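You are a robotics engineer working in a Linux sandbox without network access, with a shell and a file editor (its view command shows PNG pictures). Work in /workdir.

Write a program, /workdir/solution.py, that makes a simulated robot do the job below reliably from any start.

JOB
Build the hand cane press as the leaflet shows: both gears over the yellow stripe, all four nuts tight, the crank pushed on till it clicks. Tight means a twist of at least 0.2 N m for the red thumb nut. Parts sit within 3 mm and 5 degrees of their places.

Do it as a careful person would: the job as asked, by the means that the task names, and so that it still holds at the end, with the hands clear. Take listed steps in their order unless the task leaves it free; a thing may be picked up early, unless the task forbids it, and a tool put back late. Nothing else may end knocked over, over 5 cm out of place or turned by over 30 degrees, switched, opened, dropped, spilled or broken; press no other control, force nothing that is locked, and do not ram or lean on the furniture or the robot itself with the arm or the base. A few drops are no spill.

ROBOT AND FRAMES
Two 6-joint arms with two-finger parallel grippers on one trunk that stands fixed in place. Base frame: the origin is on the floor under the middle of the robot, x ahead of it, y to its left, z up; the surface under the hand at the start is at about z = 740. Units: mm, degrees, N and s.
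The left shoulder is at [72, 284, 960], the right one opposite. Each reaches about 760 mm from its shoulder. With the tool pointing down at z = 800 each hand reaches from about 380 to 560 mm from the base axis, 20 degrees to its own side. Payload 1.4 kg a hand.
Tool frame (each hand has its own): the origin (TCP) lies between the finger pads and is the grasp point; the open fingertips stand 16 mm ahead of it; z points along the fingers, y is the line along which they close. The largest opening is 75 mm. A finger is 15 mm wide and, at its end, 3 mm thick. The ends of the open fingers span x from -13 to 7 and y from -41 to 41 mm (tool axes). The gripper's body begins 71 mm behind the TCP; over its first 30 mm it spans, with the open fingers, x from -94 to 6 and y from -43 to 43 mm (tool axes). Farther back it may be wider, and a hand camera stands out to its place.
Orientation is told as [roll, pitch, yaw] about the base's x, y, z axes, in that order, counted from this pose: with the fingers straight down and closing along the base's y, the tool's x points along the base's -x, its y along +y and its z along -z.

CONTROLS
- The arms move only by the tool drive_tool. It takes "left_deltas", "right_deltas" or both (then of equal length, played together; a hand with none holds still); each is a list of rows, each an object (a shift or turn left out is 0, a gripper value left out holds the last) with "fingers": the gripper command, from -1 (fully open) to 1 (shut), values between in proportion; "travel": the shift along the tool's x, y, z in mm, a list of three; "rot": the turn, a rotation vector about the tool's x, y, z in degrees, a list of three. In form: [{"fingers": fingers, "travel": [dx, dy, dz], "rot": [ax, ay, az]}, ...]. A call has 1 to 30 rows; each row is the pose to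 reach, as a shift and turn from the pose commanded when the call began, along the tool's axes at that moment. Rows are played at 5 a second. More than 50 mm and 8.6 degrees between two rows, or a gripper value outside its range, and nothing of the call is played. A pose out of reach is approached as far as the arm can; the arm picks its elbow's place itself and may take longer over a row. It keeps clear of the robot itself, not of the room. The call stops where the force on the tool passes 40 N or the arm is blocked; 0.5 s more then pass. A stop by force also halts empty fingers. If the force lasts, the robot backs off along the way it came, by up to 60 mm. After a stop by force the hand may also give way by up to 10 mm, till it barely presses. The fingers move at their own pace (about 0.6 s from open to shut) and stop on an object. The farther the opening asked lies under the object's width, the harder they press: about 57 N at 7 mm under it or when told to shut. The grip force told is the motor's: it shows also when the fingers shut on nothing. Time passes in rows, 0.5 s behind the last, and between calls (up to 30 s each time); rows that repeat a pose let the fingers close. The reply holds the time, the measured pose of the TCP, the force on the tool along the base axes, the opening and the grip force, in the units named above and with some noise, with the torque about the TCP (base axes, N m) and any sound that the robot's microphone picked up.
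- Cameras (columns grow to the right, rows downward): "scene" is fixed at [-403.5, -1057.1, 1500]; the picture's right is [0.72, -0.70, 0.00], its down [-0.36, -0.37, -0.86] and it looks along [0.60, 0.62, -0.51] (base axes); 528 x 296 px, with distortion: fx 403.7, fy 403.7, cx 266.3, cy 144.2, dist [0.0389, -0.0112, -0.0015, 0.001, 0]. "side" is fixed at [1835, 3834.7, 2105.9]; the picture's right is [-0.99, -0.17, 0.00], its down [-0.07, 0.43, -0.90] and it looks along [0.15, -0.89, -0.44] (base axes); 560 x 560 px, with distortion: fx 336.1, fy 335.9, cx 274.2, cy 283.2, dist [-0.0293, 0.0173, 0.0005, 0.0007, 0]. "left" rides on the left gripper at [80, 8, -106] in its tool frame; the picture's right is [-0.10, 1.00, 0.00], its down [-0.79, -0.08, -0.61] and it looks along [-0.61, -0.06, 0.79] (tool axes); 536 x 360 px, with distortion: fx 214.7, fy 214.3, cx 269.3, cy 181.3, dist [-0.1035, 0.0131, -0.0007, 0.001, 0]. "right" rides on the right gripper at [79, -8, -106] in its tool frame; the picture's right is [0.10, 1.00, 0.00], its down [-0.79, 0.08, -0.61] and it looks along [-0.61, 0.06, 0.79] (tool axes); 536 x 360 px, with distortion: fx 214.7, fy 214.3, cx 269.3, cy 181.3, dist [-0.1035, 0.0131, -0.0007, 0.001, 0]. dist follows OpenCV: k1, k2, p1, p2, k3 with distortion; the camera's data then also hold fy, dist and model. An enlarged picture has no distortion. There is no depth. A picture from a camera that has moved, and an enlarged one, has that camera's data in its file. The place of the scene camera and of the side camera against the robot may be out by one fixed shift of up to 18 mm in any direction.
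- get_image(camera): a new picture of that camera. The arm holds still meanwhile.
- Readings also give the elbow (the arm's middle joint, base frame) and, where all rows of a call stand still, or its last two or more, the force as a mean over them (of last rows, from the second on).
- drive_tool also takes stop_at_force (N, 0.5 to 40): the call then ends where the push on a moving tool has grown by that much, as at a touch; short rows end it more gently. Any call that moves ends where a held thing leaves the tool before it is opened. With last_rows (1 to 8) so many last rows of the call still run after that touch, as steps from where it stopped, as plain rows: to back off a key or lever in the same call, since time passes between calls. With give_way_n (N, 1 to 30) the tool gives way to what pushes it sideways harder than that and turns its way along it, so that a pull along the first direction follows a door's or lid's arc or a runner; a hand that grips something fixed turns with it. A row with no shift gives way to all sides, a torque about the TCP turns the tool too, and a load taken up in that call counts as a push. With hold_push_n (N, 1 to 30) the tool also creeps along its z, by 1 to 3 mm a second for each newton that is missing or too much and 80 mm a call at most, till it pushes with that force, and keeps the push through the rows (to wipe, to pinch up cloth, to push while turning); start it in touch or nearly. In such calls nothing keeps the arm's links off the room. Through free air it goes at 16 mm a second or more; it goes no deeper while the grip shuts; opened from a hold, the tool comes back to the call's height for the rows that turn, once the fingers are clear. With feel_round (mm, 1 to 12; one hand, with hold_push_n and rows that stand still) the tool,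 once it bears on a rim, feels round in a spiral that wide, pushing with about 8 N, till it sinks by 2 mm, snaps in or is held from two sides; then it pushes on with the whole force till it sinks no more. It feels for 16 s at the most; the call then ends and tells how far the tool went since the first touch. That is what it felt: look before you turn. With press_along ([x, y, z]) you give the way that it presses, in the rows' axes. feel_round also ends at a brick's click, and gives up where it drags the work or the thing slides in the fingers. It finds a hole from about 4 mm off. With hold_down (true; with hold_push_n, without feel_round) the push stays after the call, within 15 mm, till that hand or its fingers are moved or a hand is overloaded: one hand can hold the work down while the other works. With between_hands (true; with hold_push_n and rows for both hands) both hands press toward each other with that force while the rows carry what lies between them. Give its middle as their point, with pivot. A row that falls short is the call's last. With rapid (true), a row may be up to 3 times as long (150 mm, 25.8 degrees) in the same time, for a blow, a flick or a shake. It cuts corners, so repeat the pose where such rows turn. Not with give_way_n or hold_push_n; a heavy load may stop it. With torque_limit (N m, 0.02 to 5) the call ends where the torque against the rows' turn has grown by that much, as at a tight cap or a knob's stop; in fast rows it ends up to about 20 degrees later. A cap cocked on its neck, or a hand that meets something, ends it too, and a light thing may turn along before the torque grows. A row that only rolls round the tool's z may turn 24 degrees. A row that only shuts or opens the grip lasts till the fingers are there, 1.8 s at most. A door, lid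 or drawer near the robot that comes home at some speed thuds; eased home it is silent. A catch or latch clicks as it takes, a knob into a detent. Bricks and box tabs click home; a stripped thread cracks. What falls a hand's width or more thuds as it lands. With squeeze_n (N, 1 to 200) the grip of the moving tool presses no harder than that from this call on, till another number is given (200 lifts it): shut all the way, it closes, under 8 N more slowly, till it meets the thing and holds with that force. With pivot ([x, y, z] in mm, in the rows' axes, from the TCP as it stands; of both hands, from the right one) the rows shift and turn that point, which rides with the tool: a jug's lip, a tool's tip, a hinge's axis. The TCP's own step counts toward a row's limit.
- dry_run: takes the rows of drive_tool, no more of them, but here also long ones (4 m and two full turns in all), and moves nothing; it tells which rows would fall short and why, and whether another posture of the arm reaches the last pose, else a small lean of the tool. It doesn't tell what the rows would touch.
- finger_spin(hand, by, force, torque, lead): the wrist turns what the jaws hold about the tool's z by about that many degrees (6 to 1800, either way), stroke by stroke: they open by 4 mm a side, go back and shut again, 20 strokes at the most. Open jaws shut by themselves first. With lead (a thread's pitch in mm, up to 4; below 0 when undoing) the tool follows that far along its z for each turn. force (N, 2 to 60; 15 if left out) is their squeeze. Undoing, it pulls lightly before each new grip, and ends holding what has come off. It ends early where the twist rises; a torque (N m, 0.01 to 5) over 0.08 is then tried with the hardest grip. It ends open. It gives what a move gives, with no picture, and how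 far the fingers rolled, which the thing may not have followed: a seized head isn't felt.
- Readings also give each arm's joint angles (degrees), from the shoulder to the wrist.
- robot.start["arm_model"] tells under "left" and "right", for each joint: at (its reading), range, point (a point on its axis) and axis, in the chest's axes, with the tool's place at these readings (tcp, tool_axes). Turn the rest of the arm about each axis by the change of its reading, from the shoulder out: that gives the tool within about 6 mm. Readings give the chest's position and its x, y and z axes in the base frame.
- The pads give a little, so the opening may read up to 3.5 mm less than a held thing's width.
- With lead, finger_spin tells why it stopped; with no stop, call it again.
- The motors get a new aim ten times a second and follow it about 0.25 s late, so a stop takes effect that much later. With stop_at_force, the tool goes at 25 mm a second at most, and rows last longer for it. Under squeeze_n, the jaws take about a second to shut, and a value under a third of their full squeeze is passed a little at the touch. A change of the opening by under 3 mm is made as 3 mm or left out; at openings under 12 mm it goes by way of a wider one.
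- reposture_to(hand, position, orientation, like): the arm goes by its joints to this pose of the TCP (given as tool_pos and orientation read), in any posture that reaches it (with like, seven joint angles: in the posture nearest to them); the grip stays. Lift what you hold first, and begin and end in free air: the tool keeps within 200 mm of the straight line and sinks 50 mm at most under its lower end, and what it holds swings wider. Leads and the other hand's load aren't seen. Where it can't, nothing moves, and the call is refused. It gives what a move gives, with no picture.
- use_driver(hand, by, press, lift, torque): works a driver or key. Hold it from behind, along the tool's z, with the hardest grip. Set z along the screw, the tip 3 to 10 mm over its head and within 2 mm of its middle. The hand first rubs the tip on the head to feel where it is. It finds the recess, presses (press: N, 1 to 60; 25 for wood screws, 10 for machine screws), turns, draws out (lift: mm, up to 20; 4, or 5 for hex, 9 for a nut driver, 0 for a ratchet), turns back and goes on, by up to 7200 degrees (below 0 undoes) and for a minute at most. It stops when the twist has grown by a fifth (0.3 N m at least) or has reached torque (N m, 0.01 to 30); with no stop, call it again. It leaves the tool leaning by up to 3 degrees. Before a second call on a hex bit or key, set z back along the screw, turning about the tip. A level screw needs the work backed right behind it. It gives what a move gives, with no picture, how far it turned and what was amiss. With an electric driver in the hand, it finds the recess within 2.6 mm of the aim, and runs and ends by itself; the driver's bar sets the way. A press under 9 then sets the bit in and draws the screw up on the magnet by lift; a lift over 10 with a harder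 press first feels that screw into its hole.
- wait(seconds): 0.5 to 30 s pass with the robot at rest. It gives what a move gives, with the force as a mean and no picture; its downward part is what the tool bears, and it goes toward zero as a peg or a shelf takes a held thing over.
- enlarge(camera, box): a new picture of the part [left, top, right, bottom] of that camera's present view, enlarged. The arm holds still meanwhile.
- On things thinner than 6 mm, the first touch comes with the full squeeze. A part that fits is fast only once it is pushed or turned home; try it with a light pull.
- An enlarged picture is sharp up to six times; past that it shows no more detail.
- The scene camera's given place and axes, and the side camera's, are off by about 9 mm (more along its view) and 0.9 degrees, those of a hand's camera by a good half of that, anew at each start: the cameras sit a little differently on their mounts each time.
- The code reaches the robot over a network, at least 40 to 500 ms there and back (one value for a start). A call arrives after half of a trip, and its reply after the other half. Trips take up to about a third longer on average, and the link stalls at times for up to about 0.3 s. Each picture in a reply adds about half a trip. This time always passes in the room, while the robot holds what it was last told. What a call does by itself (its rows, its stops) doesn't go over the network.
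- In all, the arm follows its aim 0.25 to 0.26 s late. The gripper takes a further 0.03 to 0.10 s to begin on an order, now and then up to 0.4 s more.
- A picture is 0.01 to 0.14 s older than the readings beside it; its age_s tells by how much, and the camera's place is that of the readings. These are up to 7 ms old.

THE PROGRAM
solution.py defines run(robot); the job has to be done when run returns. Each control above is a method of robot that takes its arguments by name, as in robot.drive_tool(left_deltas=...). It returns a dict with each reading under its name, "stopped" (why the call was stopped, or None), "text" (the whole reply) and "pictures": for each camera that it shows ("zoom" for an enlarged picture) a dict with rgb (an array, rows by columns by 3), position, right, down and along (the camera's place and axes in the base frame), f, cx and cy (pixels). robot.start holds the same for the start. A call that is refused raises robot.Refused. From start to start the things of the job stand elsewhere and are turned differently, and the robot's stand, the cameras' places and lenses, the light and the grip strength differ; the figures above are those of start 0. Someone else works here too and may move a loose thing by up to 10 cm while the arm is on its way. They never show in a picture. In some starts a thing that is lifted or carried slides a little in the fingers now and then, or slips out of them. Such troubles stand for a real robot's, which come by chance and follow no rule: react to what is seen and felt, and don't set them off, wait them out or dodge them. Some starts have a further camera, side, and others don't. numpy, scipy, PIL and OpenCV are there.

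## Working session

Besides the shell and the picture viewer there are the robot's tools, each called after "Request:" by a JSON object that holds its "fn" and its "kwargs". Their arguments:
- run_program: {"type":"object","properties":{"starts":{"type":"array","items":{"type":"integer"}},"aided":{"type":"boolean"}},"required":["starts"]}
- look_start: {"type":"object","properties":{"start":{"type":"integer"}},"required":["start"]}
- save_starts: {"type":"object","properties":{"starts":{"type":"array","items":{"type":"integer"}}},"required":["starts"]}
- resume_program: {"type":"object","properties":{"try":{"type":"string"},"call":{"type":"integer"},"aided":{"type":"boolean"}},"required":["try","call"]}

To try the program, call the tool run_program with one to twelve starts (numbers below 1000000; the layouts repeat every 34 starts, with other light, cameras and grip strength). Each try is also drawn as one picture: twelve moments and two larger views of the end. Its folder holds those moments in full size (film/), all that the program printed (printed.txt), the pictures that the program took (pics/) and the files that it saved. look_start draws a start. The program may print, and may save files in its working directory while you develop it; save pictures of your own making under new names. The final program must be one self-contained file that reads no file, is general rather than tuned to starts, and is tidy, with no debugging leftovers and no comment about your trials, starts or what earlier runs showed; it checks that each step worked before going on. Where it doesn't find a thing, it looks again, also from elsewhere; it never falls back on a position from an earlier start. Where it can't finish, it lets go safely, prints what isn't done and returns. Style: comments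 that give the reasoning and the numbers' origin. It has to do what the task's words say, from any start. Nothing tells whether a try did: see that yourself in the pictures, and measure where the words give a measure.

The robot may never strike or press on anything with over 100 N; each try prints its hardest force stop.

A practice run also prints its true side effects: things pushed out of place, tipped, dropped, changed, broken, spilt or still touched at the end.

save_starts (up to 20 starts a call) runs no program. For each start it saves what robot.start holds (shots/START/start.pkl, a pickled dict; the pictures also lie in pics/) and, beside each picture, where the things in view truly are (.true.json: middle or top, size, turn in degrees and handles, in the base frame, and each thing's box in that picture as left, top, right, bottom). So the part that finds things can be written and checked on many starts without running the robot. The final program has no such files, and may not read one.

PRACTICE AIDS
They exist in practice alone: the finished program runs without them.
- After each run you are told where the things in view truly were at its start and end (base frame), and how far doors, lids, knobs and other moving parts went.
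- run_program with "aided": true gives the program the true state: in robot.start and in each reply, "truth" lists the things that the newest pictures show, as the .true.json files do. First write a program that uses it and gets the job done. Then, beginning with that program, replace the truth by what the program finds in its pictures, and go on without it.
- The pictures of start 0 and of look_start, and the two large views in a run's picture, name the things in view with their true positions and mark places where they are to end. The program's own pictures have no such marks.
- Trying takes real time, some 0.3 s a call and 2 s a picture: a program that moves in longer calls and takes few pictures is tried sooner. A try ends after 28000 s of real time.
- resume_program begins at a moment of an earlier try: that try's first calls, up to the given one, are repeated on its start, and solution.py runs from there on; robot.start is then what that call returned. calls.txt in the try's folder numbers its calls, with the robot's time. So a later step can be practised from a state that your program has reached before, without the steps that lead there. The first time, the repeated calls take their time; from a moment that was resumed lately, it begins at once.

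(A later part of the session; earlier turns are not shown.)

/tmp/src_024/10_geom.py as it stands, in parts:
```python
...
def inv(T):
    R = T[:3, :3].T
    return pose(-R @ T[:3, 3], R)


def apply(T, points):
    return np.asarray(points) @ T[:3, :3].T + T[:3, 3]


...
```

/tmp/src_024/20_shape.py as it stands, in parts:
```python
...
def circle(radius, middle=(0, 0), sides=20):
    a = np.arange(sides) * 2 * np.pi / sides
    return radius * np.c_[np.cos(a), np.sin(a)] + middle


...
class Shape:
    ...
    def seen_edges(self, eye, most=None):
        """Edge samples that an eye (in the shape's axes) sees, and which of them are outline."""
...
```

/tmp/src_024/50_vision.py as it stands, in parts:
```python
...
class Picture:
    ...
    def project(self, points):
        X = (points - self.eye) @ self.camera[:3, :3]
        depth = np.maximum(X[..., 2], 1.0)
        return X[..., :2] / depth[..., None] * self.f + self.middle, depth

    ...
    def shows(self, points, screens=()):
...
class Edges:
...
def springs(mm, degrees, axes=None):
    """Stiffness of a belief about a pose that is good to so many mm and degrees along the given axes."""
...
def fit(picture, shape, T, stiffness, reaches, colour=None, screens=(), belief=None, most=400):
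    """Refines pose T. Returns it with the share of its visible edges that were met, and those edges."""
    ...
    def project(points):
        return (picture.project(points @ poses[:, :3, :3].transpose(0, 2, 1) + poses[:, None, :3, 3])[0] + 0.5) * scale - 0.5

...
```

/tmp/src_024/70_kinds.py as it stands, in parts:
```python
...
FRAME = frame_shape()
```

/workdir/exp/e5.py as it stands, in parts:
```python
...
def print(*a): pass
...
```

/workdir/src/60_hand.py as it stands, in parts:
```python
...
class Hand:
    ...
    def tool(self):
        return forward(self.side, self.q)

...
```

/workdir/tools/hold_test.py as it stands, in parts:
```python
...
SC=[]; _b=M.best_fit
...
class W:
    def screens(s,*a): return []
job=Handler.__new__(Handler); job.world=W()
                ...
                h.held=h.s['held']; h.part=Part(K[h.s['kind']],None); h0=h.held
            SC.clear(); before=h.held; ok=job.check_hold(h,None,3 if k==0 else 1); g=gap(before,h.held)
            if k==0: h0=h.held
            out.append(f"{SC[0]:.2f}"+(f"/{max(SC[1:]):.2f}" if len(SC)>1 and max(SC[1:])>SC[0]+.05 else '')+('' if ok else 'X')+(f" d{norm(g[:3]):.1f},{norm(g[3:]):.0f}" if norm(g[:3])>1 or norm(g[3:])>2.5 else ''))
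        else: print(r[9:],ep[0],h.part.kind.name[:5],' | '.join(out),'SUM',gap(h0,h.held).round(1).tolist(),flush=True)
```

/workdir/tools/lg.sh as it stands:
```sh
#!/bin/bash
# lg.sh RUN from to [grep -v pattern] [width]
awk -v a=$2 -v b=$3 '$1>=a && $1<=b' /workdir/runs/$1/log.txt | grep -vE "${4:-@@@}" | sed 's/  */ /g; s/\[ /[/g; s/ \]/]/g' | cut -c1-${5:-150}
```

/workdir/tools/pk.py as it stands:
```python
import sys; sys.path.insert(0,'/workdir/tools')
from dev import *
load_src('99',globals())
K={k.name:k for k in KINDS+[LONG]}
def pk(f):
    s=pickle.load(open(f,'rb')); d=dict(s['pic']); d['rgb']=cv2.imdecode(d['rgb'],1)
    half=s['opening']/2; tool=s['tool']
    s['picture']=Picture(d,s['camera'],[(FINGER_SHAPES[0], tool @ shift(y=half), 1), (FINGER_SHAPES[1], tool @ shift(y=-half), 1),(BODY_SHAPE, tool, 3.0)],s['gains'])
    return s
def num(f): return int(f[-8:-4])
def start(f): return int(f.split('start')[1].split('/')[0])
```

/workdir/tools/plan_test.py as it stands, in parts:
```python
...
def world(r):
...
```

```bash
cd /workdir; (python3 tools/hold_test.py all 024_start{1,2,4} > /tmp/a0 2>&1 & python3 tools/hold_test.py all 024_start{5,12,17} > /tmp/a1 2>&1; wait); cat /tmp/a0 /tmp/a1 | grep -v nut | awk '{ if ($0 ~ /X|\/|0\.[3-6][0-9] / || $0 ~ /\| [0-9.]+ d[2-9]/) print }' | sed 's/SUM.*//' | cut -c1-170; cat /tmp/a0 /tmp/a1 | grep -vc nut
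```

```text
1 121 pan 0.85 d1.3,2 | 0.83 | 0.85 | 0.61 d3.0,4 | 0.57 d1.2,2 | 0.62 | 0.58/0.66 d5.8,4 
1 280 brass 0.80 d1.1,1 | 0.82 | 0.79 | 0.40X 
1 310 brass 0.71/0.82 d6.0,20 | 0.79 
1 402 short 0.65 d2.1,1 | 0.66 | 0.64 | 0.66 | 0.60 | 0.56 
1 444 white 0.83 d1.8,1 | 0.80 d1.9,2 | 0.79 | 0.35/0.41X 
1 490 white 0.83 d1.5,0 | 0.84 | 0.87 | 0.87 | 0.48 
1 529 long  0.51/0.63 d4.3,1 | 0.64 d1.5,1 | 0.61 | 0.63 | 0.42/0.60 d1.3,8 | 0.29/0.37X | 0.31/0.39X 
1 667 long  0.60 d2.2,0 | 0.61 | 0.65 | 0.67 | 0.62 
2 114 strai 0.81 d2.3,1 | 0.78 | 0.79 | 0.78 d2.3,2 | 0.76 d1.4,1 | 0.80 
2 1345 feed  0.77/0.82 | 0.82 
4 61 brass 0.18X 
4 127 pan 0.83 d1.6,2 | 0.82 | 0.83 | 0.62 d0.2,3 | 0.54/0.59 d7.0,7 | 0.50/0.61 d7.4,8 | 0.44/0.58X 
4 184 strai 0.82 d1.2,1 | 0.80 | 0.84 | 0.85 | 0.85 | 0.74/0.80 d5.2,4 
4 327 brass 0.84 | 0.87 | 0.86 | 0.84 | 0.86 | 0.48 
4 483 brass 0.74 d7.4,11 | 0.72/0.81 d2.3,9 
5 180 brass 0.76 d3.0,2 | 0.81 | 0.78 | 0.48 
5 207 brass 0.80 d1.1,7 | 0.84 d1.2,3 | 0.82 | 0.83 | 0.83 | 0.42X 
5 243 short 0.60/0.65 d2.1,1 | 0.68 | 0.62 | 0.64 | 0.64 | 0.58 | 0.56 
5 291 white 0.86 d1.3,1 | 0.82 | 0.76 | 0.46 d1.6,0 
5 336 white 0.75/0.80 d1.1,0 | 0.80 d0.9,4 | 0.79 d1.1,4 | 0.46 
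12 60 brass 0.64/0.69 d1.2,6 | 0.78 d0.9,4 
12 109 pan 0.84 | 0.80 | 0.82 | 0.52/0.58 d15.2,14 | 0.54 d1.6,1 | 0.48/0.53 d1.2,1 | 0.51 
12 275 pan 0.84 d1.3,1 | 0.84 | 0.81 | 0.83 | 0.51/0.64 d4.9,5 | 0.51/0.61 d6.3,10 | 0.47/0.60 d4.5,7 
12 331 strai 0.80 | 0.83 d1.2,1 | 0.82 | 0.84 | 0.63 
12 373 brass 0.82 d2.0,0 | 0.82 d2.4,1 | 0.78 | 0.55 d1.5,3 
12 402 brass 0.85 d3.6,1 | 0.60/0.86 d2.9,1 
17 61 brass 0.26/0.34X 
17 124 pan 0.82 d1.8,1 | 0.85 | 0.85 | 0.58 | 0.44/0.59 d15.0,13 | 0.47/0.66 d26.5,27 
17 169 strai 0.80 d1.4,0 | 0.83 | 0.85 | 0.85 | 0.61/0.67 d12.0,15 
17 208 brass 0.78 | 0.80 | 0.78 | 0.78 d0.7,3 | 0.79 | 0.40X 
17 250 brass 0.61/0.82 d4.5,3 | 0.84 d1.6,2 | 0.79 | 0.80 | 0.81 | 0.81 | 0.79 
17 436 brass 0.88 | 0.87 | 0.86 | 0.45X 
17 468 short 0.57 d2.1,1 | 0.62 | 0.62 | 0.39X | 0.42X | 0.40X | 0.41X 
17 582 short 0.64 d1.8,1 | 0.64 | 0.62 | 0.37X | 0.42X | 0.28X 
17 625 white 0.78 | 0.80 | 0.78 d0.8,3 | 0.41X 
17 654 white 0.73/0.80 d2.9,1 | 0.78 | 0.78 | 0.39X 
17 685 long  0.56 d3.4,0 | 0.54 | 0.54 | 0.51/0.58 d2.0,0 | 0.58 
96
```

```bash
cd /workdir; python3 - <<'EOF'
s=open('/workdir/tools/hold_test.py').read()
s=s.replace("    def screens(s,*a): return []","    S=[]\n    def screens(s,*a): return s.S")
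s=s.replace("            SC.clear();","""            job.world.S=[]
            if os.path.exists(f'{d}/ov/{n-1:04d}.pkl') and k:
                p=pk(f'{d}/ov/{n-1:04d}.pkl')
                if p['where']=='sight':
                    p['picture'].screens.append((h.part.kind.shape,p['tool']@h.held,1.5))
                    job.world.S=[(FRAME,fit(p['picture'],FRAME,p['press'],springs(5,.8),(14,9,6,4,3),'green',most=700)[0],1.)]
            SC.clear();""")
s=s.replace("            if k==0: h0=h.held\n","""            if k==0: h0=h.held
            if os.environ.get('SHOW') and f"{r[9:]}:{ep[0]}:{k}" in os.environ['SHOW'].split():
                pic=h.s['picture']; im=(255*np.clip(pic.rgb/255,0,1)**0.8).astype(np.uint8); S=h.part.kind.shape
                for T,c in ((h.tool@before,(255,0,255)),(h.tool@h.held,(255,255,0))):
                    kk,_=S.seen_edges(apply(inv(T),pic.eye)); X=apply(T,S.points[kk]); X=X[pic.shows(X,job.world.S)]
                    for a_,b_ in pic.project(X)[0].round().astype(int): cv2.circle(im,(int(a_),int(b_)),1,c,-1)
                cv2.imwrite(f'/tmp/show_{r[9:]}_{ep[0]}_{k}.png',cv2.resize(im[::-1,::-1,::-1],(540,400)))
""")
open('/workdir/tools/hold_test.py','w').write(s)
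EOF
(python3 tools/hold_test.py all 024_start{1,2,4} > /tmp/a0 2>&1 & python3 tools/hold_test.py all 024_start{5,12,17} > /tmp/a1 2>&1; wait); cat /tmp/a0 /tmp/a1 | grep -v nut | awk '{ if ($0 ~ /X|\| [0-9.]+\/|0\.[3-5][0-9] / || $0 ~ /\| [0-9.]+ d[3-9]/) print }' | sed 's/SUM.*//' | cut -c1-170
```

```text
1 121 pan 0.85 d1.3,2 | 0.83 | 0.85 | 0.89 d3.0,4 | 0.89 | 0.89 | 0.90 
1 402 short 0.65 d2.1,1 | 0.66 | 0.64 | 0.66 | 0.62 | 0.59 
1 529 long  0.51/0.63 d4.3,1 | 0.64 d1.5,1 | 0.61 | 0.63 | 0.42/0.60 d1.3,8 | 0.29/0.37X | 0.31/0.39X 
4 61 brass 0.18X 
4 184 strai 0.82 d1.2,1 | 0.80 | 0.84 | 0.85 | 0.85 | 0.74/0.80 d5.2,4 
4 327 brass 0.84 | 0.87 | 0.87 | 0.87 | 0.86 | 0.00/0.80 d2.6,21 
4 483 brass 0.74 d7.4,11 | 0.72/0.81 d2.3,9 
5 243 short 0.60/0.65 d2.1,1 | 0.68 | 0.62 | 0.64 | 0.64 | 0.61 | 0.59 
5 336 white 0.75/0.80 d1.1,0 | 0.80 d0.9,4 | 0.81 d0.9,4 | 0.76/0.83 d3.3,8 
12 109 pan 0.84 | 0.80 | 0.82 | 0.80 d4.2,6 | 0.88 d1.8,2 | 0.86 | 0.87 
12 402 brass 0.85 d3.6,1 | 0.60/0.86 d2.9,1 
17 61 brass 0.26/0.34X 
17 169 strai 0.80 d1.4,0 | 0.83 | 0.85 | 0.85 | 0.61/0.67 d12.0,15 
17 468 short 0.57 d2.1,1 | 0.62 | 0.62 | 0.59 d1.0,0 | 0.57 | 0.61 | 0.60 
17 582 short 0.64 d1.8,1 | 0.64 | 0.62 | 0.55 d1.2,0 | 0.58 | 0.55 
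17 685 long  0.56 d3.4,0 | 0.54 | 0.54 | 0.51/0.58 d2.0,0 | 0.60 
```

```bash
cd /workdir; rm -f /tmp/show_*; export SHOW="1:529:4 1:529:5 4:184:5 4:327:5 17:169:4 17:685:1 17:685:3 5:336:3 4:483:1"; (python3 tools/hold_test.py all 024_start{1,4} > /tmp/a0 2>&1 & python3 tools/hold_test.py all 024_start{5,17} > /tmp/a1 2>&1; wait); cat > tools/tile.py <<'EOF'
import sys,cv2,numpy as np
ims=[]
for f in sys.argv[1:]:
    im=cv2.resize(cv2.imread(f),(530,390)); cv2.putText(im,f.split('/')[-1][:-4],(5,22),0,.7,(255,0,255),2); ims.append(im)
while len(ims)%3: ims.append(ims[0]*0)
cv2.imwrite('/workdir/view/a.png',np.vstack([np.hstack(ims[i:i+3]) for i in range(0,len(ims),3)]))
EOF
python3 tools/tile.py /tmp/show_*
```

```text
(no output)
```

View /workdir/view/a.png

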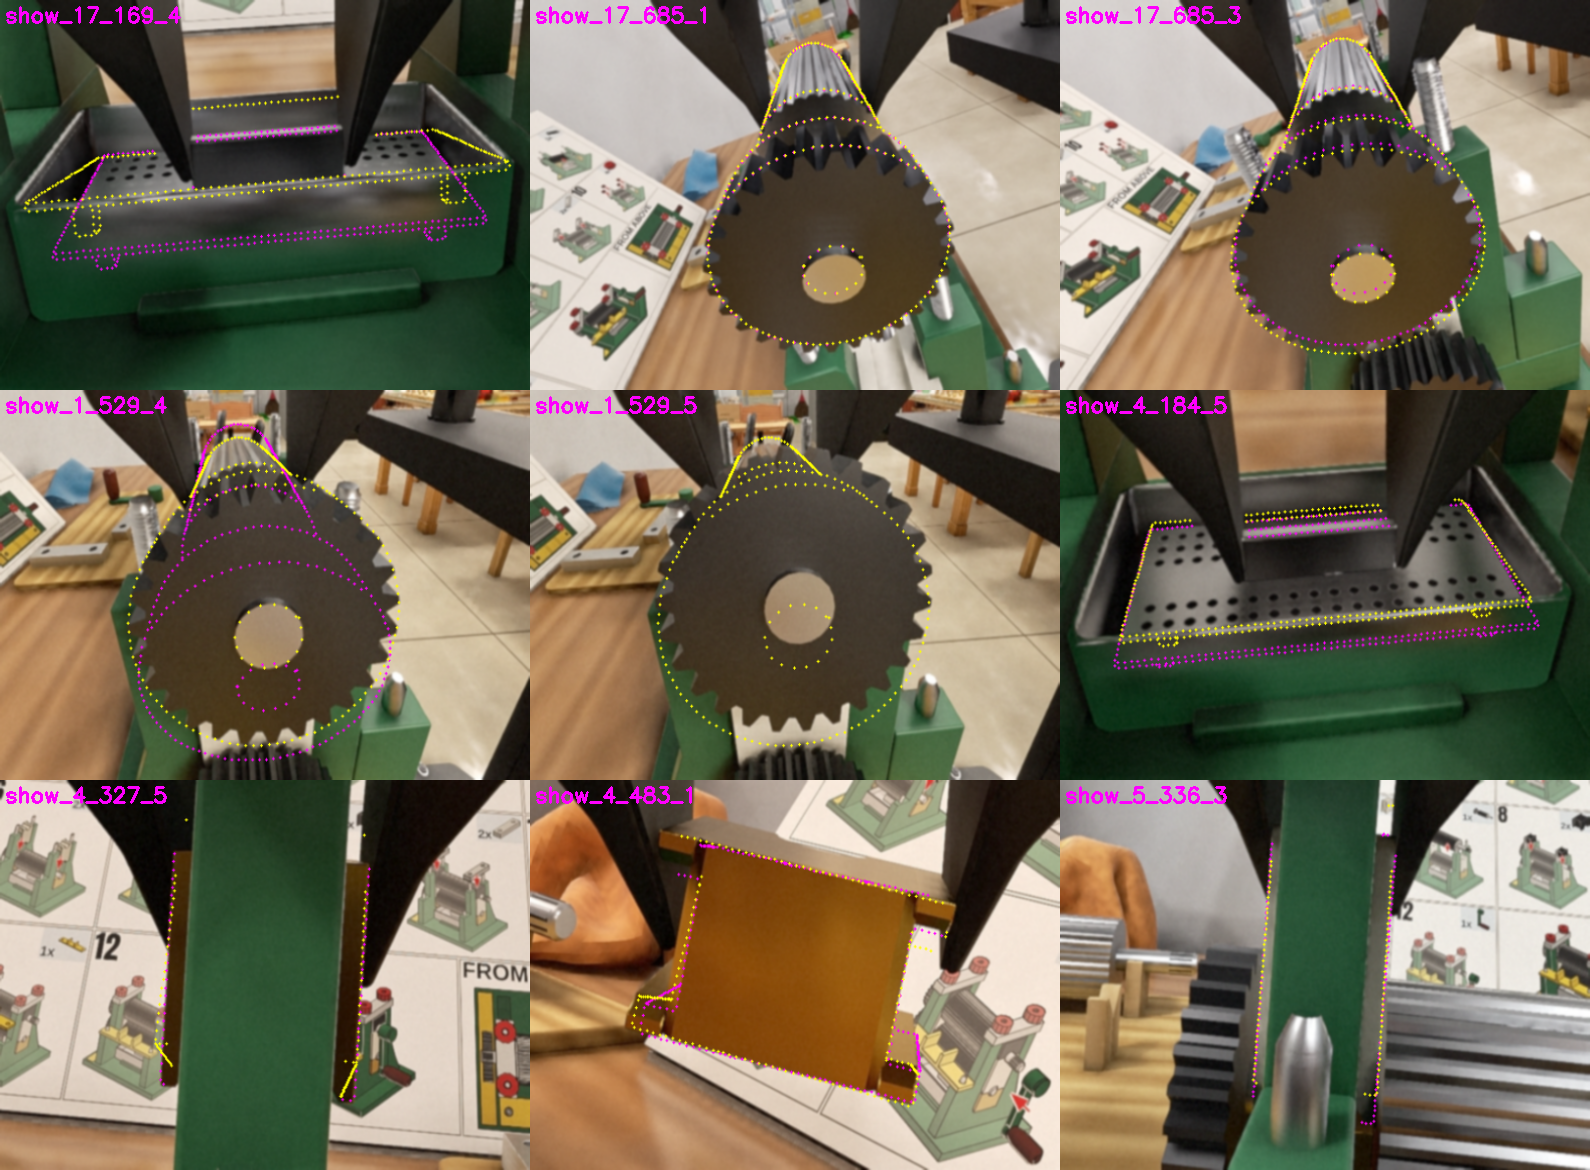

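```bash
cd /workdir; for s in 1 4 5 9 12 17 21; do grep TRUTH runs/024_start$s/log.txt | tail -1 | cut -c1-520; done; grep -h "HELD AT\|VERIFY" -A1 runs/024_start{5,17}/log.txt | grep -v '^--' | grep "HELD\|VERIFY\|likeness" | sed 's/  */ /g' | tr '\n' '|' | sed 's/| [0-9]* likeness [a-z ]*/ L/g; s/| [0-9]* VERIFY/ V/g' | tr '|' '\n' | cut -c1-150
```

```text
1636 TRUTH [444.0, 41.0] -89.00 short[-7,0,72]y-90t90 long-[3,0,126]y-90t90 juice[1,-1,28]y1t0 pulp[-1,-3,29]y1t0 feed[1,-60,100]y0t0 brass[-64,0,59]y0t0 white[64,1,100]y0t0 black[65,1,140]y0t0 clamp[65,0,161]y0t0 brass[64,1,59]y0t0 white[-64,0,100]y0t180 black[-64,0,140]y0t0 clamp[-64,1,161]y0t0 red[-64,-30,176]y-54t0
1188 TRUTH [439.0, 42.0] -89.00 juice[0,-1,28]y1t0 pulp[0,-3,29]y1t0 feed[-1,-59,100]y1t0 clamp[-64,-2,161]y2t0 brass[64,1,59]y0t0 clamp[63,0,161]y1t0 red[65,-29,176]y-36t0 red[64,31,176]y-49t0
 976 TRUTH [440.0, 43.0] -89.00 short[-8,0,72]y-89t90 pulp[-3,-8,25]y0t0 feed[1,-59,100]y1t0 brass[-64,-1,59]y1t0 white[-64,0,100]y1t0 clamp[-63,-1,161]y0t0 brass[65,1,59]y1t0 white[64,0,100]y1t0 clamp[65,0,161]y0t0 red[-63,30,176]y39t0
1064 TRUTH [445.0, 42.0] -88.00 short[-6,-1,72]y-90t90 pulp[0,-15,25]y2t0 feed[-1,-60,100]y0t0 brass[-63,0,59]y0t0 white[-63,0,100]y-1t0 clamp[-64,-1,161]y-1t0 brass[65,-1,59]y0t0 white[65,0,100]y0t0 clamp[64,0,161]y0t0 red[-64,30,176]y70t0 red[-64,-30,176]y-68t0
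1331 TRUTH [440.0, -9.0] -90.00 juice[-2,-1,28]y0t0 pulp[-1,-2,29]y0t0 feed[-1,-59,100]y0t0 clamp[65,-1,161]y0t0 brass[65,0,59]y0t0 clamp[-64,0,161]y1t0 red[-33,12,39]y88t90 red[64,-30,176]y-51t0
1404 TRUTH [439.0, -16.0] -90.00 short[-8,0,72]y-90t90 long-[4,-1,126]y-90t90 juice[-2,-2,28]y1t0 pulp[0,-4,29]y1t0 brass[-65,0,59]y0t0 white[-64,-1,100]y0t0 black[-64,-1,140]y0t0 clamp[-63,-2,161]y1t0 brass[64,0,59]y0t0 white[64,-1,100]y0t0 black[63,0,140]y0t0 clamp[64,-1,161]y0t0 red[64,-30,176]y23t0 red[-64,-31,183]y-72t0
1063 TRUTH [513.0, 190.0] -90.00 short[-7,1,73]y-90t90 long-[6,0,126]y-90t90 juice[-1,-1,28]y0t0 pulp[-1,-3,29]y0t0 feed[-1,-59,100]y0t0 brass[65,0,59]y0t0 white[65,-1,100]y0t0 brass[-63,1,59]y0t0 white[-64,0,100]y0t0
 163 HELD AT [-0.2 -0.5 0.3 0.3 0.8 -0.4] V strainer [ 0. 0. -0. 0. 0. 0.] L0.00 0.00
 194 HELD AT [-0.5 0.1 61.3 0.5 0.2 -0.1] V brass block [-0. -0.2 0.2 -0.2 0.9 -0.1] L0.65 0.31
 228 HELD AT [-0.4 0.2 52.5 -0. 0.6 0.2] V brass block [-0.5 -0.1 0.2 1.3 0.2 0.3] L0.00 0.00
 277 HELD AT [-1.2 1.7 1.8 0.5 -0.3 -0.6] V short roller [-2. 0.8 2.7 1.2 1.5 0.8] L0.58 0.39
 307 HELD AT [ 0.3 -0.4 0.7 0.1 -0.1 -0.3] V white block [ 0. -0. 0. 0. 0. 0.] L0.00 0.00
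 353 HELD AT [-3.2 0.2 6.2 -1.6 8.4 0.4] V white block [-0.6 -0.1 0.2 0.2 0. 0.3] L0.86 0.26
 435 HELD AT [ 0. -0.6 0.3 -0.1 -0.1 -0. ] V bridge [ 0.9 0. -0.5 0.4 -0.1 0.2] L0.79 0.75
 461 HELD AT [ 0.6 -0.1 -0.7 -0.5 -1. -0.4] V bridge [ 0.4 -0.4 -0.7 0.2 -0.1 0.2] L0.57 0.80
 485 HELD AT [-0.3 0. 8.5 0.3 -0.5 0.1]
 620 HELD AT [ 0. -0.1 9.3 -0.3 0.4 -0. ]
 777 HELD AT [ 0.1 -0.1 8.1 -0.1 0.1 0.1]
 964 HELD AT [ 0.9 -0.9 0.2 -0.1 0.2 0.1] V feed plate [ 0.5 0.9 -1.5 0.7 -0.2 0.7] L0.84 0.87
 154 HELD AT [ 0.6 0.9 2.2 0.1 -0.6 0.1] V pan [-3.2 -1.2 0.7 -0.1 -0.4 0.1] L0.73 0.38
 194 HELD AT [ 0. 0.3 1.4 0.1 0.5 -0.2] V strainer [-0.7 0.2 1.8 5.1 1.1 1.4] L0.44 0.58
 234 HELD AT [-2.6 0.3 55. -1.1 30.7 0.7] V brass block [-0. -0. -0.1 -0.1 -0.2 -0.3] L0.63 0.26
 450 HELD AT [-0. 0.9 55.6 -0.8 -1. 0.4] V brass block [0. 0. 0. 0. 0. 0.] L0.00 0.00
 610 HELD AT [-2.4 1.5 3.7 -0.7 0.5 0.4] V short roller [-0. -0.4 0.8 0.9 0.5 -0.4] L0.51 0.58
 640 HELD AT [-0.9 -0.3 11.3 0. -2.1 -0.3] V white block [0.1 0.1 0.7 0. 0. 0.2] L0.79 0.59
 670 HELD AT [-0.7 -0.2 0.3 0. -0.8 -0.1] V white block [ 0.1 -0. 0.5 1.5 -0. 0.2] L0.00 0.00
 701 HELD AT [-0.4 3.2 2.6 0.1 -0.1 0.2] V long roller [-1.1 -0.7 1.9 -0.2 0.7 -0. ] L0.61 0.50
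 727 HELD AT [-0.6 0.7 20.3 -0.2 -0.6 -0.2] V black block [-0.6 -0.4 -0. 0.1 -0.1 -0.2] L0.77 0.61
 755 HELD AT [-0.7 0.1 17.3 -0.2 -0. -0.2] V black block [-0.2 0. -0.7 0.3 -0.4 -0.3] L0.69 0.76
 788 HELD AT [-0.8 0.4 -0. 0.1 -0. -0.1] V bridge [ 0.2 0.2 -0.7 0.3 -0.2 0. ] L0.60 0.82
 820 HELD AT [-0.4 -0. 0.4 -0. -0. -0.2] V bridge [ 0.7 -1.9 0.9 0.2 -0.3 0.5] L0.56 0.82
 847 HELD AT [ 0.5 0.4 8.3 0.1 0.3 -0.1]
 961 HELD AT [ 0.5 0.7 8.4 0.1 -0.5 -0. ]
1129 HELD AT [-1.8 0.9 8.5 0.1 -0.9 0.3]
1357 HELD AT [ 1. 1. 8.7 0.1 -0.4 -0.4]
```

```bash
cd /workdir; tools/lg.sh 024_start5 484 601 'fit |likeness|sight|!!|nut_height' 190 | awk 'NR<26 || NR>62'; grep -h STROKE runs/024_*/log.txt | awk '{print $3,$4,$6}' | sort | uniq -c | sort -rn | tr '\n' ';'
```

```text
 484 check_hold right T[437.5 44.6 739.5]
 485 check_hold -> True
 485 HELD AT [-0.3 0. 8.5 0.3 -0.5 0.1]
 485 start_thread right nut>[64. -30. 175.] T[437.5 44.6 739.5]
 486 start_thread -> None
 486 let_go right 3
 488 right grip 33.40 -> 33.30 0.0 moved [0. -0.1 0. -0. 0. -0.]
 488 let_go -> None
 489 screw_down nut>[64. -30. 175.]
 489 STROKE -1 -15 155 160
 490 right arch [38.9 43.6 47.3 87. 14.8 81.6] miss [-0.6 -2.2 2.1 0.2 0. -0.3] dq [-0.24, -0.62, 0.6, -0.05, -0.17, 0.07]
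 494 right glide [414.7 -21.6 935.5] miss [-0.6 -1.2 0.1 -0.1 0. -0.2] F [7. 5.5 1.6] open 42.20
 496 NUT AT [-0. 0.1 8.3 -0.6 0.2 -2.4] guess 8.50
 498 right grip 0 -> 25.90 15.3 moved [1.4 0.2 -2.4 0.1 -0.2 0.]
 499 fwd 0 8.27 1.00 [-2.4 2.1 -4.4 1.1 1.1 0.1] 25.70 [0.4 0.8 -0.8] [0.17, 0.06, 0.07] 770.00
 501 right grip 42 -> 41.90 0.1 moved [0.9 0.2 -0.5 0.1 -0.2 0.]
 505 right grip 0 -> 25.50 16.0 moved [0.4 0. -0.3 -0.1 0. 0.1]
 506 fwd 1 7.71 1.00 [-2.2 1.8 1.9 1. 0.3 0.3] 25.40 [3.1 2.6 1.5] [0.14, 0.06, 0.09] 782.40
 508 right grip 42 -> 42.20 0.2 moved [0.5 -0.7 -0.2 -0. 0. -0.1]
 511 right grip 0 -> 26.00 16.0 moved [0. 0. -0. -0.3 0.3 0.]
 512 fwd 2 7.16 1.00 [-2.2 1.3 3.8 1.3 0.3 0.2] 25.90 [-9.5 -9.2 0.2] [0.13, -0.05, 0.12] 794.80
 514 right grip 42 -> 41.90 0.1 moved [0.1 0. -0.1 -0.1 0.1 -0.]
 517 right grip 0 -> 24.80 14.9 moved [0.6 0.5 0.3 -0. 0. 0.3]
 518 fwd 3 6.60 1.00 [-2.1 0.9 3.5 1.3 0.1 0.4] 24.40 [-7. -6.5 0.] [0.09, -0.03, 0.1] 807.60
 520 right grip 42 -> 42.40 0.0 moved [0.2 -0.1 -0.2 -0. 0. -0.]
 597 right grip 42 -> 42.00 0.1 moved [0. -0.6 0. -0. 0.1 0.]
 598 right grip 42 -> 42.00 0.1 moved [0.1 0. 0.1 0. -0.1 -0.]
 600 NUT AT [0.2 0. 0.9 -0.1 0.2 5.9] guess 0
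 601 screw_down -> None
 601 fit_part -> None
 601 TRUTH [440.0, 43.0] -89.00 short[-8,0,72]y-89t90 pulp[-3,-8,25]y0t0 brass[-64,-1,59]y1t0 white[-64,0,100]y1t0 clamp[-63,-1,161]y0t0 brass[65,1,59]y1t0 white[64,0,100]y1t0 clamp[65,0,161
 601 CHECKPOINT s8_0 call 601 t 962.80 cpu 58.72 rss 387 22:35:56
 601 empty_hands
 601 empty_hands -> None
 601 fit_part (nut>[64. 30. 175.],nut>[-64. 30. 175.],nut>[64. -30. 175.],nut>[-64. -30. 175.])
 601 fetch (nut>[64. 30. 175.],nut>[-64. 30. 175.],nut>[-64. -30. 175.])
 601 take nut@[537.8 -289.6 756.1] -1 .
      3 1 -5 200;      3 -1 -40 145;      3 -1 -15 160;      2 1 -40 115;      2 -1 -5 200;      1 1 0 200;      1 1 0 0;      1 1 -40 90;      1 1 -40 70;      1 1 -40 65;      1 1 -40 60;      1 1 -40 45;      1 1 -40 125;      1 1 -40 110;      1 1 -35 150;      1 1 -35 145;      1 1 -30 155;      1 1 -20 165;      1 1 -20 155;      1 1 -20 150;      1 1 -10 180;      1 1 -10 175;      1 -1 -35 145;      1 -1 -30 150;      1 -1 -25 155;      1 -1 -10 175;
```

```bash
cd /workdir; tools/lg.sh 024_start5 560 597 'fit |likeness|sight|!!|nut_height|grip' 190; echo; grep -h "tight " runs/024_start{1,4,9,12}/log.txt | sed 's/  */ /g' | cut -c1-130 | head -24; for s in 1 4 9 12 17; do grep "NUT AT" runs/024_start$s/log.txt | grep 'guess 0$' | sed 's/  */ /g' | awk '{printf "%s ", $0}' | sed 's/NUT AT//g; s/guess 0//g'; echo; done; grep -n "nut" runs/024_start5/*.txt | grep -v log.txt | head
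```

```text
 564 fwd 10 2.61 1.00 [-1.9 0.7 3.9 1.3 0.1 0.1] 26.10 [-7.9 -6.6 -0.3] [0.14, -0.05, 0.09] 895.10
 569 NUT AT [0. 0.2 2.2 -0.6 0.1 -10.2] guess 2.05
 572 fwd 11 2.18 1.00 [-1.8 1.1 3.3 1.1 0.1 0.1] 24.40 [-9.1 -8.2 -0.8] [0.08, -0.03, 0.11] 908.60
 577 NUT AT [-0.1 0.2 1.5 -0.4 0.4 13.2] guess 1.62
 581 fwd 12 1.51 1.00 [-2.2 1.3 3.5 1.2 0.2 0.4] 26.10 [-4.4 -3.2 -0.1] [0.07, 0.11, 0.03] 927.90
 586 NUT AT [0.1 0.1 1.2 -0.5 0.4 5.] guess 0.95
 589 fwd 13 1.18 0.33 [-0.7 -4.8 4.5 1.3 -0.3 104.7] 24.40 [0.3 -0.1 -0.1] [0.02, 0.0, -0.06] 943.00
 595 tight False [-2.6 -0.1 5.7 -0.2 0.1 -18.5] 24.10 [0.3 0.1 -0.5] [0.02, -0.13, 0.01]

 946 tight False [ -0.7 0.8 4.2 0.3 -0.5 -16.8] 24.20 [-1.8 -1. 0.1] [0.06, -0.12, 0.02]
1102 tight True [ -3.1 2.5 3.3 1.2 0.2 -27.7] 25.00 [-3.1 -1.8 0.3] [0.11, -0.19, 0.1]
1103 tight False [ -3.6 3.1 3.4 1.1 -0. -36.2] 24.20 [-0.6 -0.2 -0.3] [0.08, -0.1, -0.01]
1234 tight False [-1.3 -1. -1.9 0.1 0.5 -1.3] 25.40 [-0.2 0.5 -0.4] [-0.13, -0.23, 0.0]
 701 tight False [ 2.1 -1.8 -0.6 -0.5 0.1 -7.9] 25.80 [1.2 0.1 0.5] [-0.1, 0.1, 0.0]
 858 tight False [ -3.2 -1.2 6.1 0.1 0. -18.7] 23.80 [-1.3 -1.2 -0.4] [-0.1, 0.27, -0.05]
 986 tight False [ 0.3 -0.6 -2.3 -0.2 0.1 -0.6] 25.70 [-0.6 0.4 -0.1] [0.03, 0.17, -0.02]
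1150 tight False [ 1.6 2.8 4.1 0.1 -0.9 -12.9] 24.00 [ 0.7 -0.6 0.5] [0.13, 0.07, -0.01]
 614 tight False [-2.2 -0.8 3.4 -0.5 0.1 -7.1] 25.20 [-1.2 -1.1 0.1] [0.04, -0.01, -0.08]
 733 tight False [-2.5 -3.1 -5.2 -0.2 0.3 -7.7] 24.40 [-0.8 0. -0.3] [-0.21, -0.36, 0.09]
 892 tight False [-2.1 -3.7 2.1 -0.2 0. -5.3] 24.00 [-2.9 -1.5 -1.9] [-0.07, 0.15, -0.05]
1024 tight False [-1.4 -2.3 4.7 -0.6 -0.3 -3.5] 25.60 [-0.7 0.6 -0.1] [0.03, 0.02, -0.01]
 722 tight False [ 1.6 -0.9 -1.8 -0.4 -0.2 -6.4] 24.20 [ 0.5 0.1 -0.5] [-0.03, 0.13, -0.05]
 868 tight False [-1.5 2.2 4.7 0.6 -0.4 -7.2] 25.80 [-5.6 -1.2 -2.4] [-0.01, 0.19, -0.05]
 990 tight False [-0.5 -3.7 -1.4 -1. 0.5 -3.5] 26.00 [ 0.7 -0.4 1.7] [-0.1, -0.08, -0.09]
 951  [ 0. 0. 0.9 -0.2 0.2 9.5]  1108  [ 0. -0.1 0.1 -0.3 0.1 9.7]  1239  [ 0.2 -1.1 0.5 1.5 1.3 -9.6]  1544  [ -0. -0. 0.1 1.7 0.8 -10. ]  
 706  [-0.1 0.2 0.6 -0.3 0.3 6.6]   863  [ 0.1 0.2 0.1 -0.5 0.5 -3.8]   991  [ 0.2 0. 1.3 -0.7 0.1 -6.5]  1155  [ 0.1 0.4 1.2 -0.5 0.2 -6. ]  
 619  [-0.1 0.2 0.8 -0.4 0.1 9.3]   738  [ 0.2 0.1 1.3 0. -0. 6.1]   897  [ 0.3 0.3 -0.1 -0.5 0.9 10.5]  1029  [ 0.1 0.1 -0.3 -0.1 0.3 -4.1]  
 727  [ 0.1 0.1 1.1 -0.7 -0.1 -5.6]   873  [-0.1 0.1 -0.2 -0.3 0.1 10.5]   995  [ 0.4 0.3 2. -0.2 0.1 6.8]  1292  [0. 0.1 1.6 0.4 0.7 0.3]  
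 942  [ 0.2 0. 1. -0.1 0.5 6.6]  1079  [ 0.4 0.7 -0. -0.5 1. -9.9]  1327  [-0.4 -1.3 7.1 5.2 0.5 1.2]  
```

```bash
cd /workdir; python3 - <<'EOF'
import re,glob,numpy as np
for f in sorted(glob.glob('/workdir/runs/024_*/log.txt')):
    out=[];cur=None
    for l in open(f):
        if 'STROKE' in l: cur=[]; out.append((l.split()[2:6],cur))
        if ' fwd ' in l:
            w=l.split(); m=re.findall(r'\[([^\]]*)\]',l)
            if float(w[4])>0.99: cur.append((float(m[2].split(',')[2]),float(l.split(']')[1].split()[0]),float(m[0].split()[2])))
    print(f.split('/')[-2][9:],' | '.join(f"{a[0]},{a[1]},{a[3]}: n{len(c)} M{np.median([x[0] for x in c]):.2f}/{max(x[0] for x in c):.2f} o{min(x[1] for x in c):.1f}-{max(x[1] for x in c):.1f}" for a,c in out if c))
EOF
ls runs/024_start1; grep -i "nut" runs/024_start1/*.txt | grep -v "^runs/024_start1/log\|calls" | head -5
```

```text
1 -1,-15,160: n13 M0.12/0.14 o24.6-26.1 | -1,-40,145: n15 M0.11/0.15 o24.6-26.1 | 1,-5,200: n10 M0.11/0.15 o24.6-26.1 | 1,-20,150: n33 M0.08/0.13 o0.0-7.4
10 1,-40,115: n18 M0.13/0.16 o24.6-26.5 | 1,-40,115: n18 M0.14/0.18 o24.6-26.5 | 1,-35,150: n33 M0.11/0.15 o0.0-7.4 | 1,-40,60: n35 M0.15/0.20 o24.2-26.1
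12 -1,-5,200: n10 M0.07/0.11 o24.6-26.2 | -1,-30,150: n14 M0.07/0.11 o24.4-26.5 | 1,-5,200: n11 M0.10/0.12 o24.6-24.6 | 1,-30,155: n31 M0.12/0.22 o0.0-7.4
17 -1,-5,200: n10 M0.11/0.17 o24.7-26.2 | -1,-25,155: n13 M0.11/0.14 o24.3-26.2 | 1,-10,180: n28 M0.07/0.13 o0.0-0.8
2 1,-40,65: n33 M0.13/0.18 o24.1-26.5 | 1,-40,45: n46 M0.13/0.17 o23.9-24.8 | 1,-40,110: n19 M0.12/0.15 o24.4-26.2
21 
3 1,-40,125: n20 M0.12/0.30 o0.0-26.2 | 1,-40,90: n28 M0.11/0.18 o0.0-7.3 | 1,-40,70: n31 M0.15/0.19 o0.0-26.2
4 -1,-10,175: n12 M0.10/0.16 o24.7-26.4 | -1,-35,145: n15 M0.11/0.14 o24.1-26.0 | 1,-5,200: n11 M0.09/0.33 o24.7-26.2 | 1,-20,155: n13 M0.09/0.14 o24.5-26.2
5 -1,-15,160: n13 M0.09/0.12 o24.4-26.1 | -1,-40,145: n15 M0.08/0.12 o24.4-26.4 | 1,-20,165: n12 M0.08/0.12 o24.4-26.0
9 -1,-15,160: n13 M0.09/0.12 o24.6-26.0 | 1,0,200: n10 M0.10/0.11 o24.6-26.4 | -1,-40,145: n14 M0.09/0.12 o24.4-26.0 | 1,-10,175: n11 M0.10/0.14 o24.6-26.4
calls.txt
ck
film
film.png
log.txt
ov
pics
printed.txt
solution.py
trace.pkl
```

```bash
cd /workdir; tools/lg.sh 024_start1 1580 1640 'fit |likeness|sight ->|sight [lr]|check_hold' 210 | head -70; grep -n "crank" runs/024_start1/printed.txt | head; ls runs/024_start1/film
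```

```text
1580 left arch [20. -8. 92. 78. 0. 0.] miss [-3.2 0.9 -1.1 0.1 -0. 0.2] dq [0.37, -0.71, 0.86, -0.24, -0.07, 0.19]
1581 right arch [2.5 49.1 70.3 35. 15.5 29.6] miss [7.1 -6.3 5.3 -0.4 -0.9 -0.4] dq [-0.58, 0.59, -2.03, 0.49, 0.3, -0.37]
1581 inspect right crank@[630. -301.7 777.4]
1582 recognise crank 0.56
1582 inspect -> True
1583 right glide [590.5 -294.6 829.4] miss [0.1 -6.2 0. -0.5 0.4 -0.3] F [1.4 -1.4 1.3] open 44.90
1584 right glide [589.7 -296. 769.4] miss [1.8 -6.3 3.7 -0.5 -0.3 -0.5] F [0.5 0.6 1.9] open 44.90
1586 right settle [589.7 -296. 769.4] miss [2.4 -3.1 0.7 -0.4 -0.4 -0.2] F [-2.3 0.2 -0.8] open 44.90
1587 right grip 0 -> 25.00 57.4 moved [-0.4 -0.1 0.5 0. 0.2 -0.1]
1588 right glide [591.6 -299.2 830.6] miss [-2. 0.2 -4.6 -0. 0.9 0.1] F [-1.1 -0.2 -3.9] open 25.00
1589 take -> (271,0)
1589 fetch -> (right,crank>[86. 0. 126.5],0.00)
1589 insert right crank>[86. 0. 126.5] 0.00
1590 right arch [1.9 52.4 77.8 79.9 -60.5 91.7] miss [-3.1 0.2 -4.2 -1.3 -0.2 0.4] dq [0.19, -0.73, 1.3, -1.59, 1.27, 0.94]
1593 right glide [450.3 -123.2 859.] miss [3. -2.4 0. -0.8 -0.6 -0.2] F [-5. 1.9 0.3] open 25.00
1594 right glide [449.9 -101.3 859.1] miss [0.2 -3.4 -3.9 -1.1 0.4 0.] F [5.4 -3.1 -3.4] open 25.00
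1594 line_up right T[109. 0. 126.5] T[448.1 32.8 732.7]
1597 right glide [448.9 -98.8 864.2] miss [-0.1 -1.9 -3.9 -0.8 0.6 -0.4] F [1.9 -0.5 -3.5] open 25.00
1599 right settle [448.9 -98.8 864.2] miss [0.7 -2.5 -2.3 -0.6 0.4 -0.] F [2.8 -0.3 -2.2] open 25.00
1602 right glide [449.3 -99.7 864.5] miss [0.1 -1.2 -3.6 -0.2 0.6 0.] F [9.8 -2. -5.7] open 25.00
1603 right settle [449.3 -99.7 864.5] miss [-0.5 0.2 -0.8 -0.4 -0. -0.1] F [-3.6 1.8 -1.8] open 25.00
1607 right settle [447.3 -98.4 864.5] miss [-0.3 -0.5 -2.7 -0.3 0.2 0.] F [4.2 -0.6 -3.1] open 25.00
1607 line_up -> T[447.9 32.5 735.1]
1607 advance right T[447.2 -73.6 864.] T[447. -60.6 863.7]
1608 right glide [447.1 -85.5 864.2] miss [-1.8 -4.6 -2.6 -0.6 0.6 -0.2] F [2.7 -4.1 -3.2] open 25.00
1609 right rattle [447.1 -85.5 864.2] miss [-3.2 -4.3 -1.8 -0.4 0.7 0.1] F [-3.4 -4.5 -1.4] open 25.00
1610 right rattle [447.1 -85.5 864.2] miss [-2. -3.7 -1.9 -0.5 0.4 -0.1] F [-0.3 -8. 0.3] open 25.00
1610 advance -> False
1611 right glide [447.3 -98.4 864.5] miss [0.4 -0.4 2.4 -0. -0.6 0.1] F [-7.5 1.4 0.5] open 25.00
1611 line_up right T[109. 0. 126.5] T[447.9 32.5 735.1]
1614 right settle [448. -99.9 864.4] miss [-0.6 -0.3 -0.6 -0.2 -0.3 0.] F [1.6 0.7 -3.] open 25.00
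1614 line_up -> T[448.5 31.3 735.1]
1614 advance right T[448. -75. 863.9] T[447.8 -62. 863.6]
1615 right glide [447.8 -86.9 864.2] miss [-3.1 -3.5 -3.4 -0.3 0.8 -0.] F [-3.5 -2.4 -2.6] open 25.00
1615 advance -> True
1615 insert -> T[448.5 31.3 735.1]
1617 HELD AT [-1.7 -18.1 -4.2 -1. 0.7 -0.3]
1617 push_on right crank>[86. 0. 126.5] T[447.5 33.9 736.1]
1618 right rattle [446.3 -77.7 864.] miss [-0.8 -10.6 -3.5 -1. 0.8 -0.4] F [3.1 -12.2 -2.] open 25.00
1618 pushed 5 [-0.6 -14.6 -3.8 -1. 0.8 -0.4] [3.1 -12.2 -2.]
1619 right rattle [446.3 -77.7 864.] miss [-2. -8.5 -4.7 -1.4 0.9 -0.] F [-8.5 -10.9 0.7] open 25.00
1619 pushed 9 [-1.9 -12.5 -5.2 -1.4 0.9 -0.] [-8.5 -10.9 0.7]
1620 right rattle [446.3 -77.7 864.] miss [-4.6 -4.8 -6.6 -1.5 1.4 0.5] F [-9.4 -10.7 -1.5] open 25.00
1620 pushed 13 [-4.7 -8.8 -7.1 -1.5 1.4 0.5] [-9.4 -10.7 -1.5]
1621 right rattle [446.3 -77.7 864.] miss [-4.2 -3.4 -6.2 -1.5 1.6 0.4] F [-1.2 -18.6 -2.9] open 25.00
1621 pushed 17 [-4.3 -7.4 -6.7 -1.5 1.6 0.4] [-1.2 -18.6 -2.9]
1622 right rattle [446.3 -77.7 864.] miss [-5.6 -2.3 -6. -1.4 1.5 0.4] F [-0.6 -21.6 -2.2] open 25.00
1622 pushed 21 [-5.7 -6.3 -6.6 -1.4 1.5 0.4] [-0.6 -21.6 -2.2]
1623 right rattle [446.3 -77.7 864.] miss [-6.7 -1.3 -5.8 -1.5 1.9 0.3] F [-5.4 -22.9 -2.1] open 25.00
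1623 pushed 25 [-6.8 -5.3 -6.4 -1.5 1.9 0.3] [-5.4 -22.9 -2.1]
1626 CRANK AT [-2.1 -13.7 -4.6 20.5 3.7 -16.1]
1626 push_on -> None
1626 let_go right 3
1628 right grip 33.00 -> 32.80 0.0 moved [-0.3 0.1 0.1 0.1 -0.2 0.]
1628 let_go -> None
1630 verify right crank>[86. 0. 126.5] T[447.2 30.2 734.6]
1631 VERIFY crank [1.2 -1. 1.9 0.7 0.9 0.6]
1631 verify -> (0.07,0.80)
1631 fit_part -> None
1631 TRUTH [444.0, 41.0] -89.00 short[-7,0,72]y-90t90 long-[3,0,126]y-90t90 juice[1,-1,28]y1t0 pulp[-1,-3,29]y1t0 feed[1,-60,100]y0t0 brass[-64,0,59]y0t0 white[64,1,100]y0t0 black[65,1,140]y0t0 clamp[65,0,161]y
1631 CHECKPOINT s10_0 call 1631 t 2516.80 cpu 81.23 rss 492 23:19:50
1631 empty_hands
1631 empty_hands -> None
1631 view_frame right 60 45 0
1632 right arch [33.6 14.5 86. 58.7 -10. -24.5] miss [-4.3 1. -1.1 -0.3 0.2 0.8] dq [0.52, -0.38, 0.65, 0.06, 0.02, -0.34]
1633 view_frame -> False
1633 TRUTH [444.0, 41.0] -89.00 short[-7,0,72]y-90t90 long-[3,0,126]y-90t90 juice[1,-1,28]y1t0 pulp[-1,-3,29]y1t0 feed[1,-60,100]y0t0 brass[-64,0,59]y0t0 white[64,1,100]y0t0 black[65,1,140]y0t0 clamp[65,0,161]y
1633 view_frame left 20 50 0
1634 right arch [-20. -8. 92. 78. 0. 0.] miss [-3.2 5.5 1.8 0. -0.6 0.4] dq [0.81, -1.36, 0.77, 0.07, -0.08, 0.41]
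1635 left arch [-40.5 12.6 83.2 67.3 -6.2 -19.5] miss [0.9 -1.4 0.9 -0.2 -0.1 0.2] dq [-0.05, 0.19, -0.42, 0.04, -0.01, -0.29]
00_0s.png
01_56s.png
02_149s.png
03_236s.png
04_366s.png
05_563s.png
06_857s.png
07_1055s.png
08_1305s.png
09_1611s.png
10_2202s.png
11_2529s.png
```

```bash
cd /workdir; python3 tools/tile.py runs/024_start1/ov/{1605,1606,1612,1613,1616,1617,1625,1626,1631}.jpg; grep -l "click" runs/*/log.txt | head -20; grep TRUTH runs/024_start1/log.txt | tail -1 | cut -c300-700
```

```text
ed[-64,-30,176]y-54t0[ WARN:0@0.013] global loadsave.cpp:275 findDecoder imread_('runs/024_start1/ov/1606.jpg'): can't open/read file: check file path/integrity
Traceback (most recent call last):
  File "/workdir/tools/tile.py", line 4, in <module>
    im=cv2.resize(cv2.imread(f),(530,390)); cv2.putText(im,f.split('/')[-1][:-4],(5,22),0,.7,(255,0,255),2); ims.append(im)
cv2.error: OpenCV(4.12.0) /io/opencv/modules/imgproc/src/resize.cpp:4208: error: (-215:Assertion failed) !ssize.empty() in function 'resize'
```

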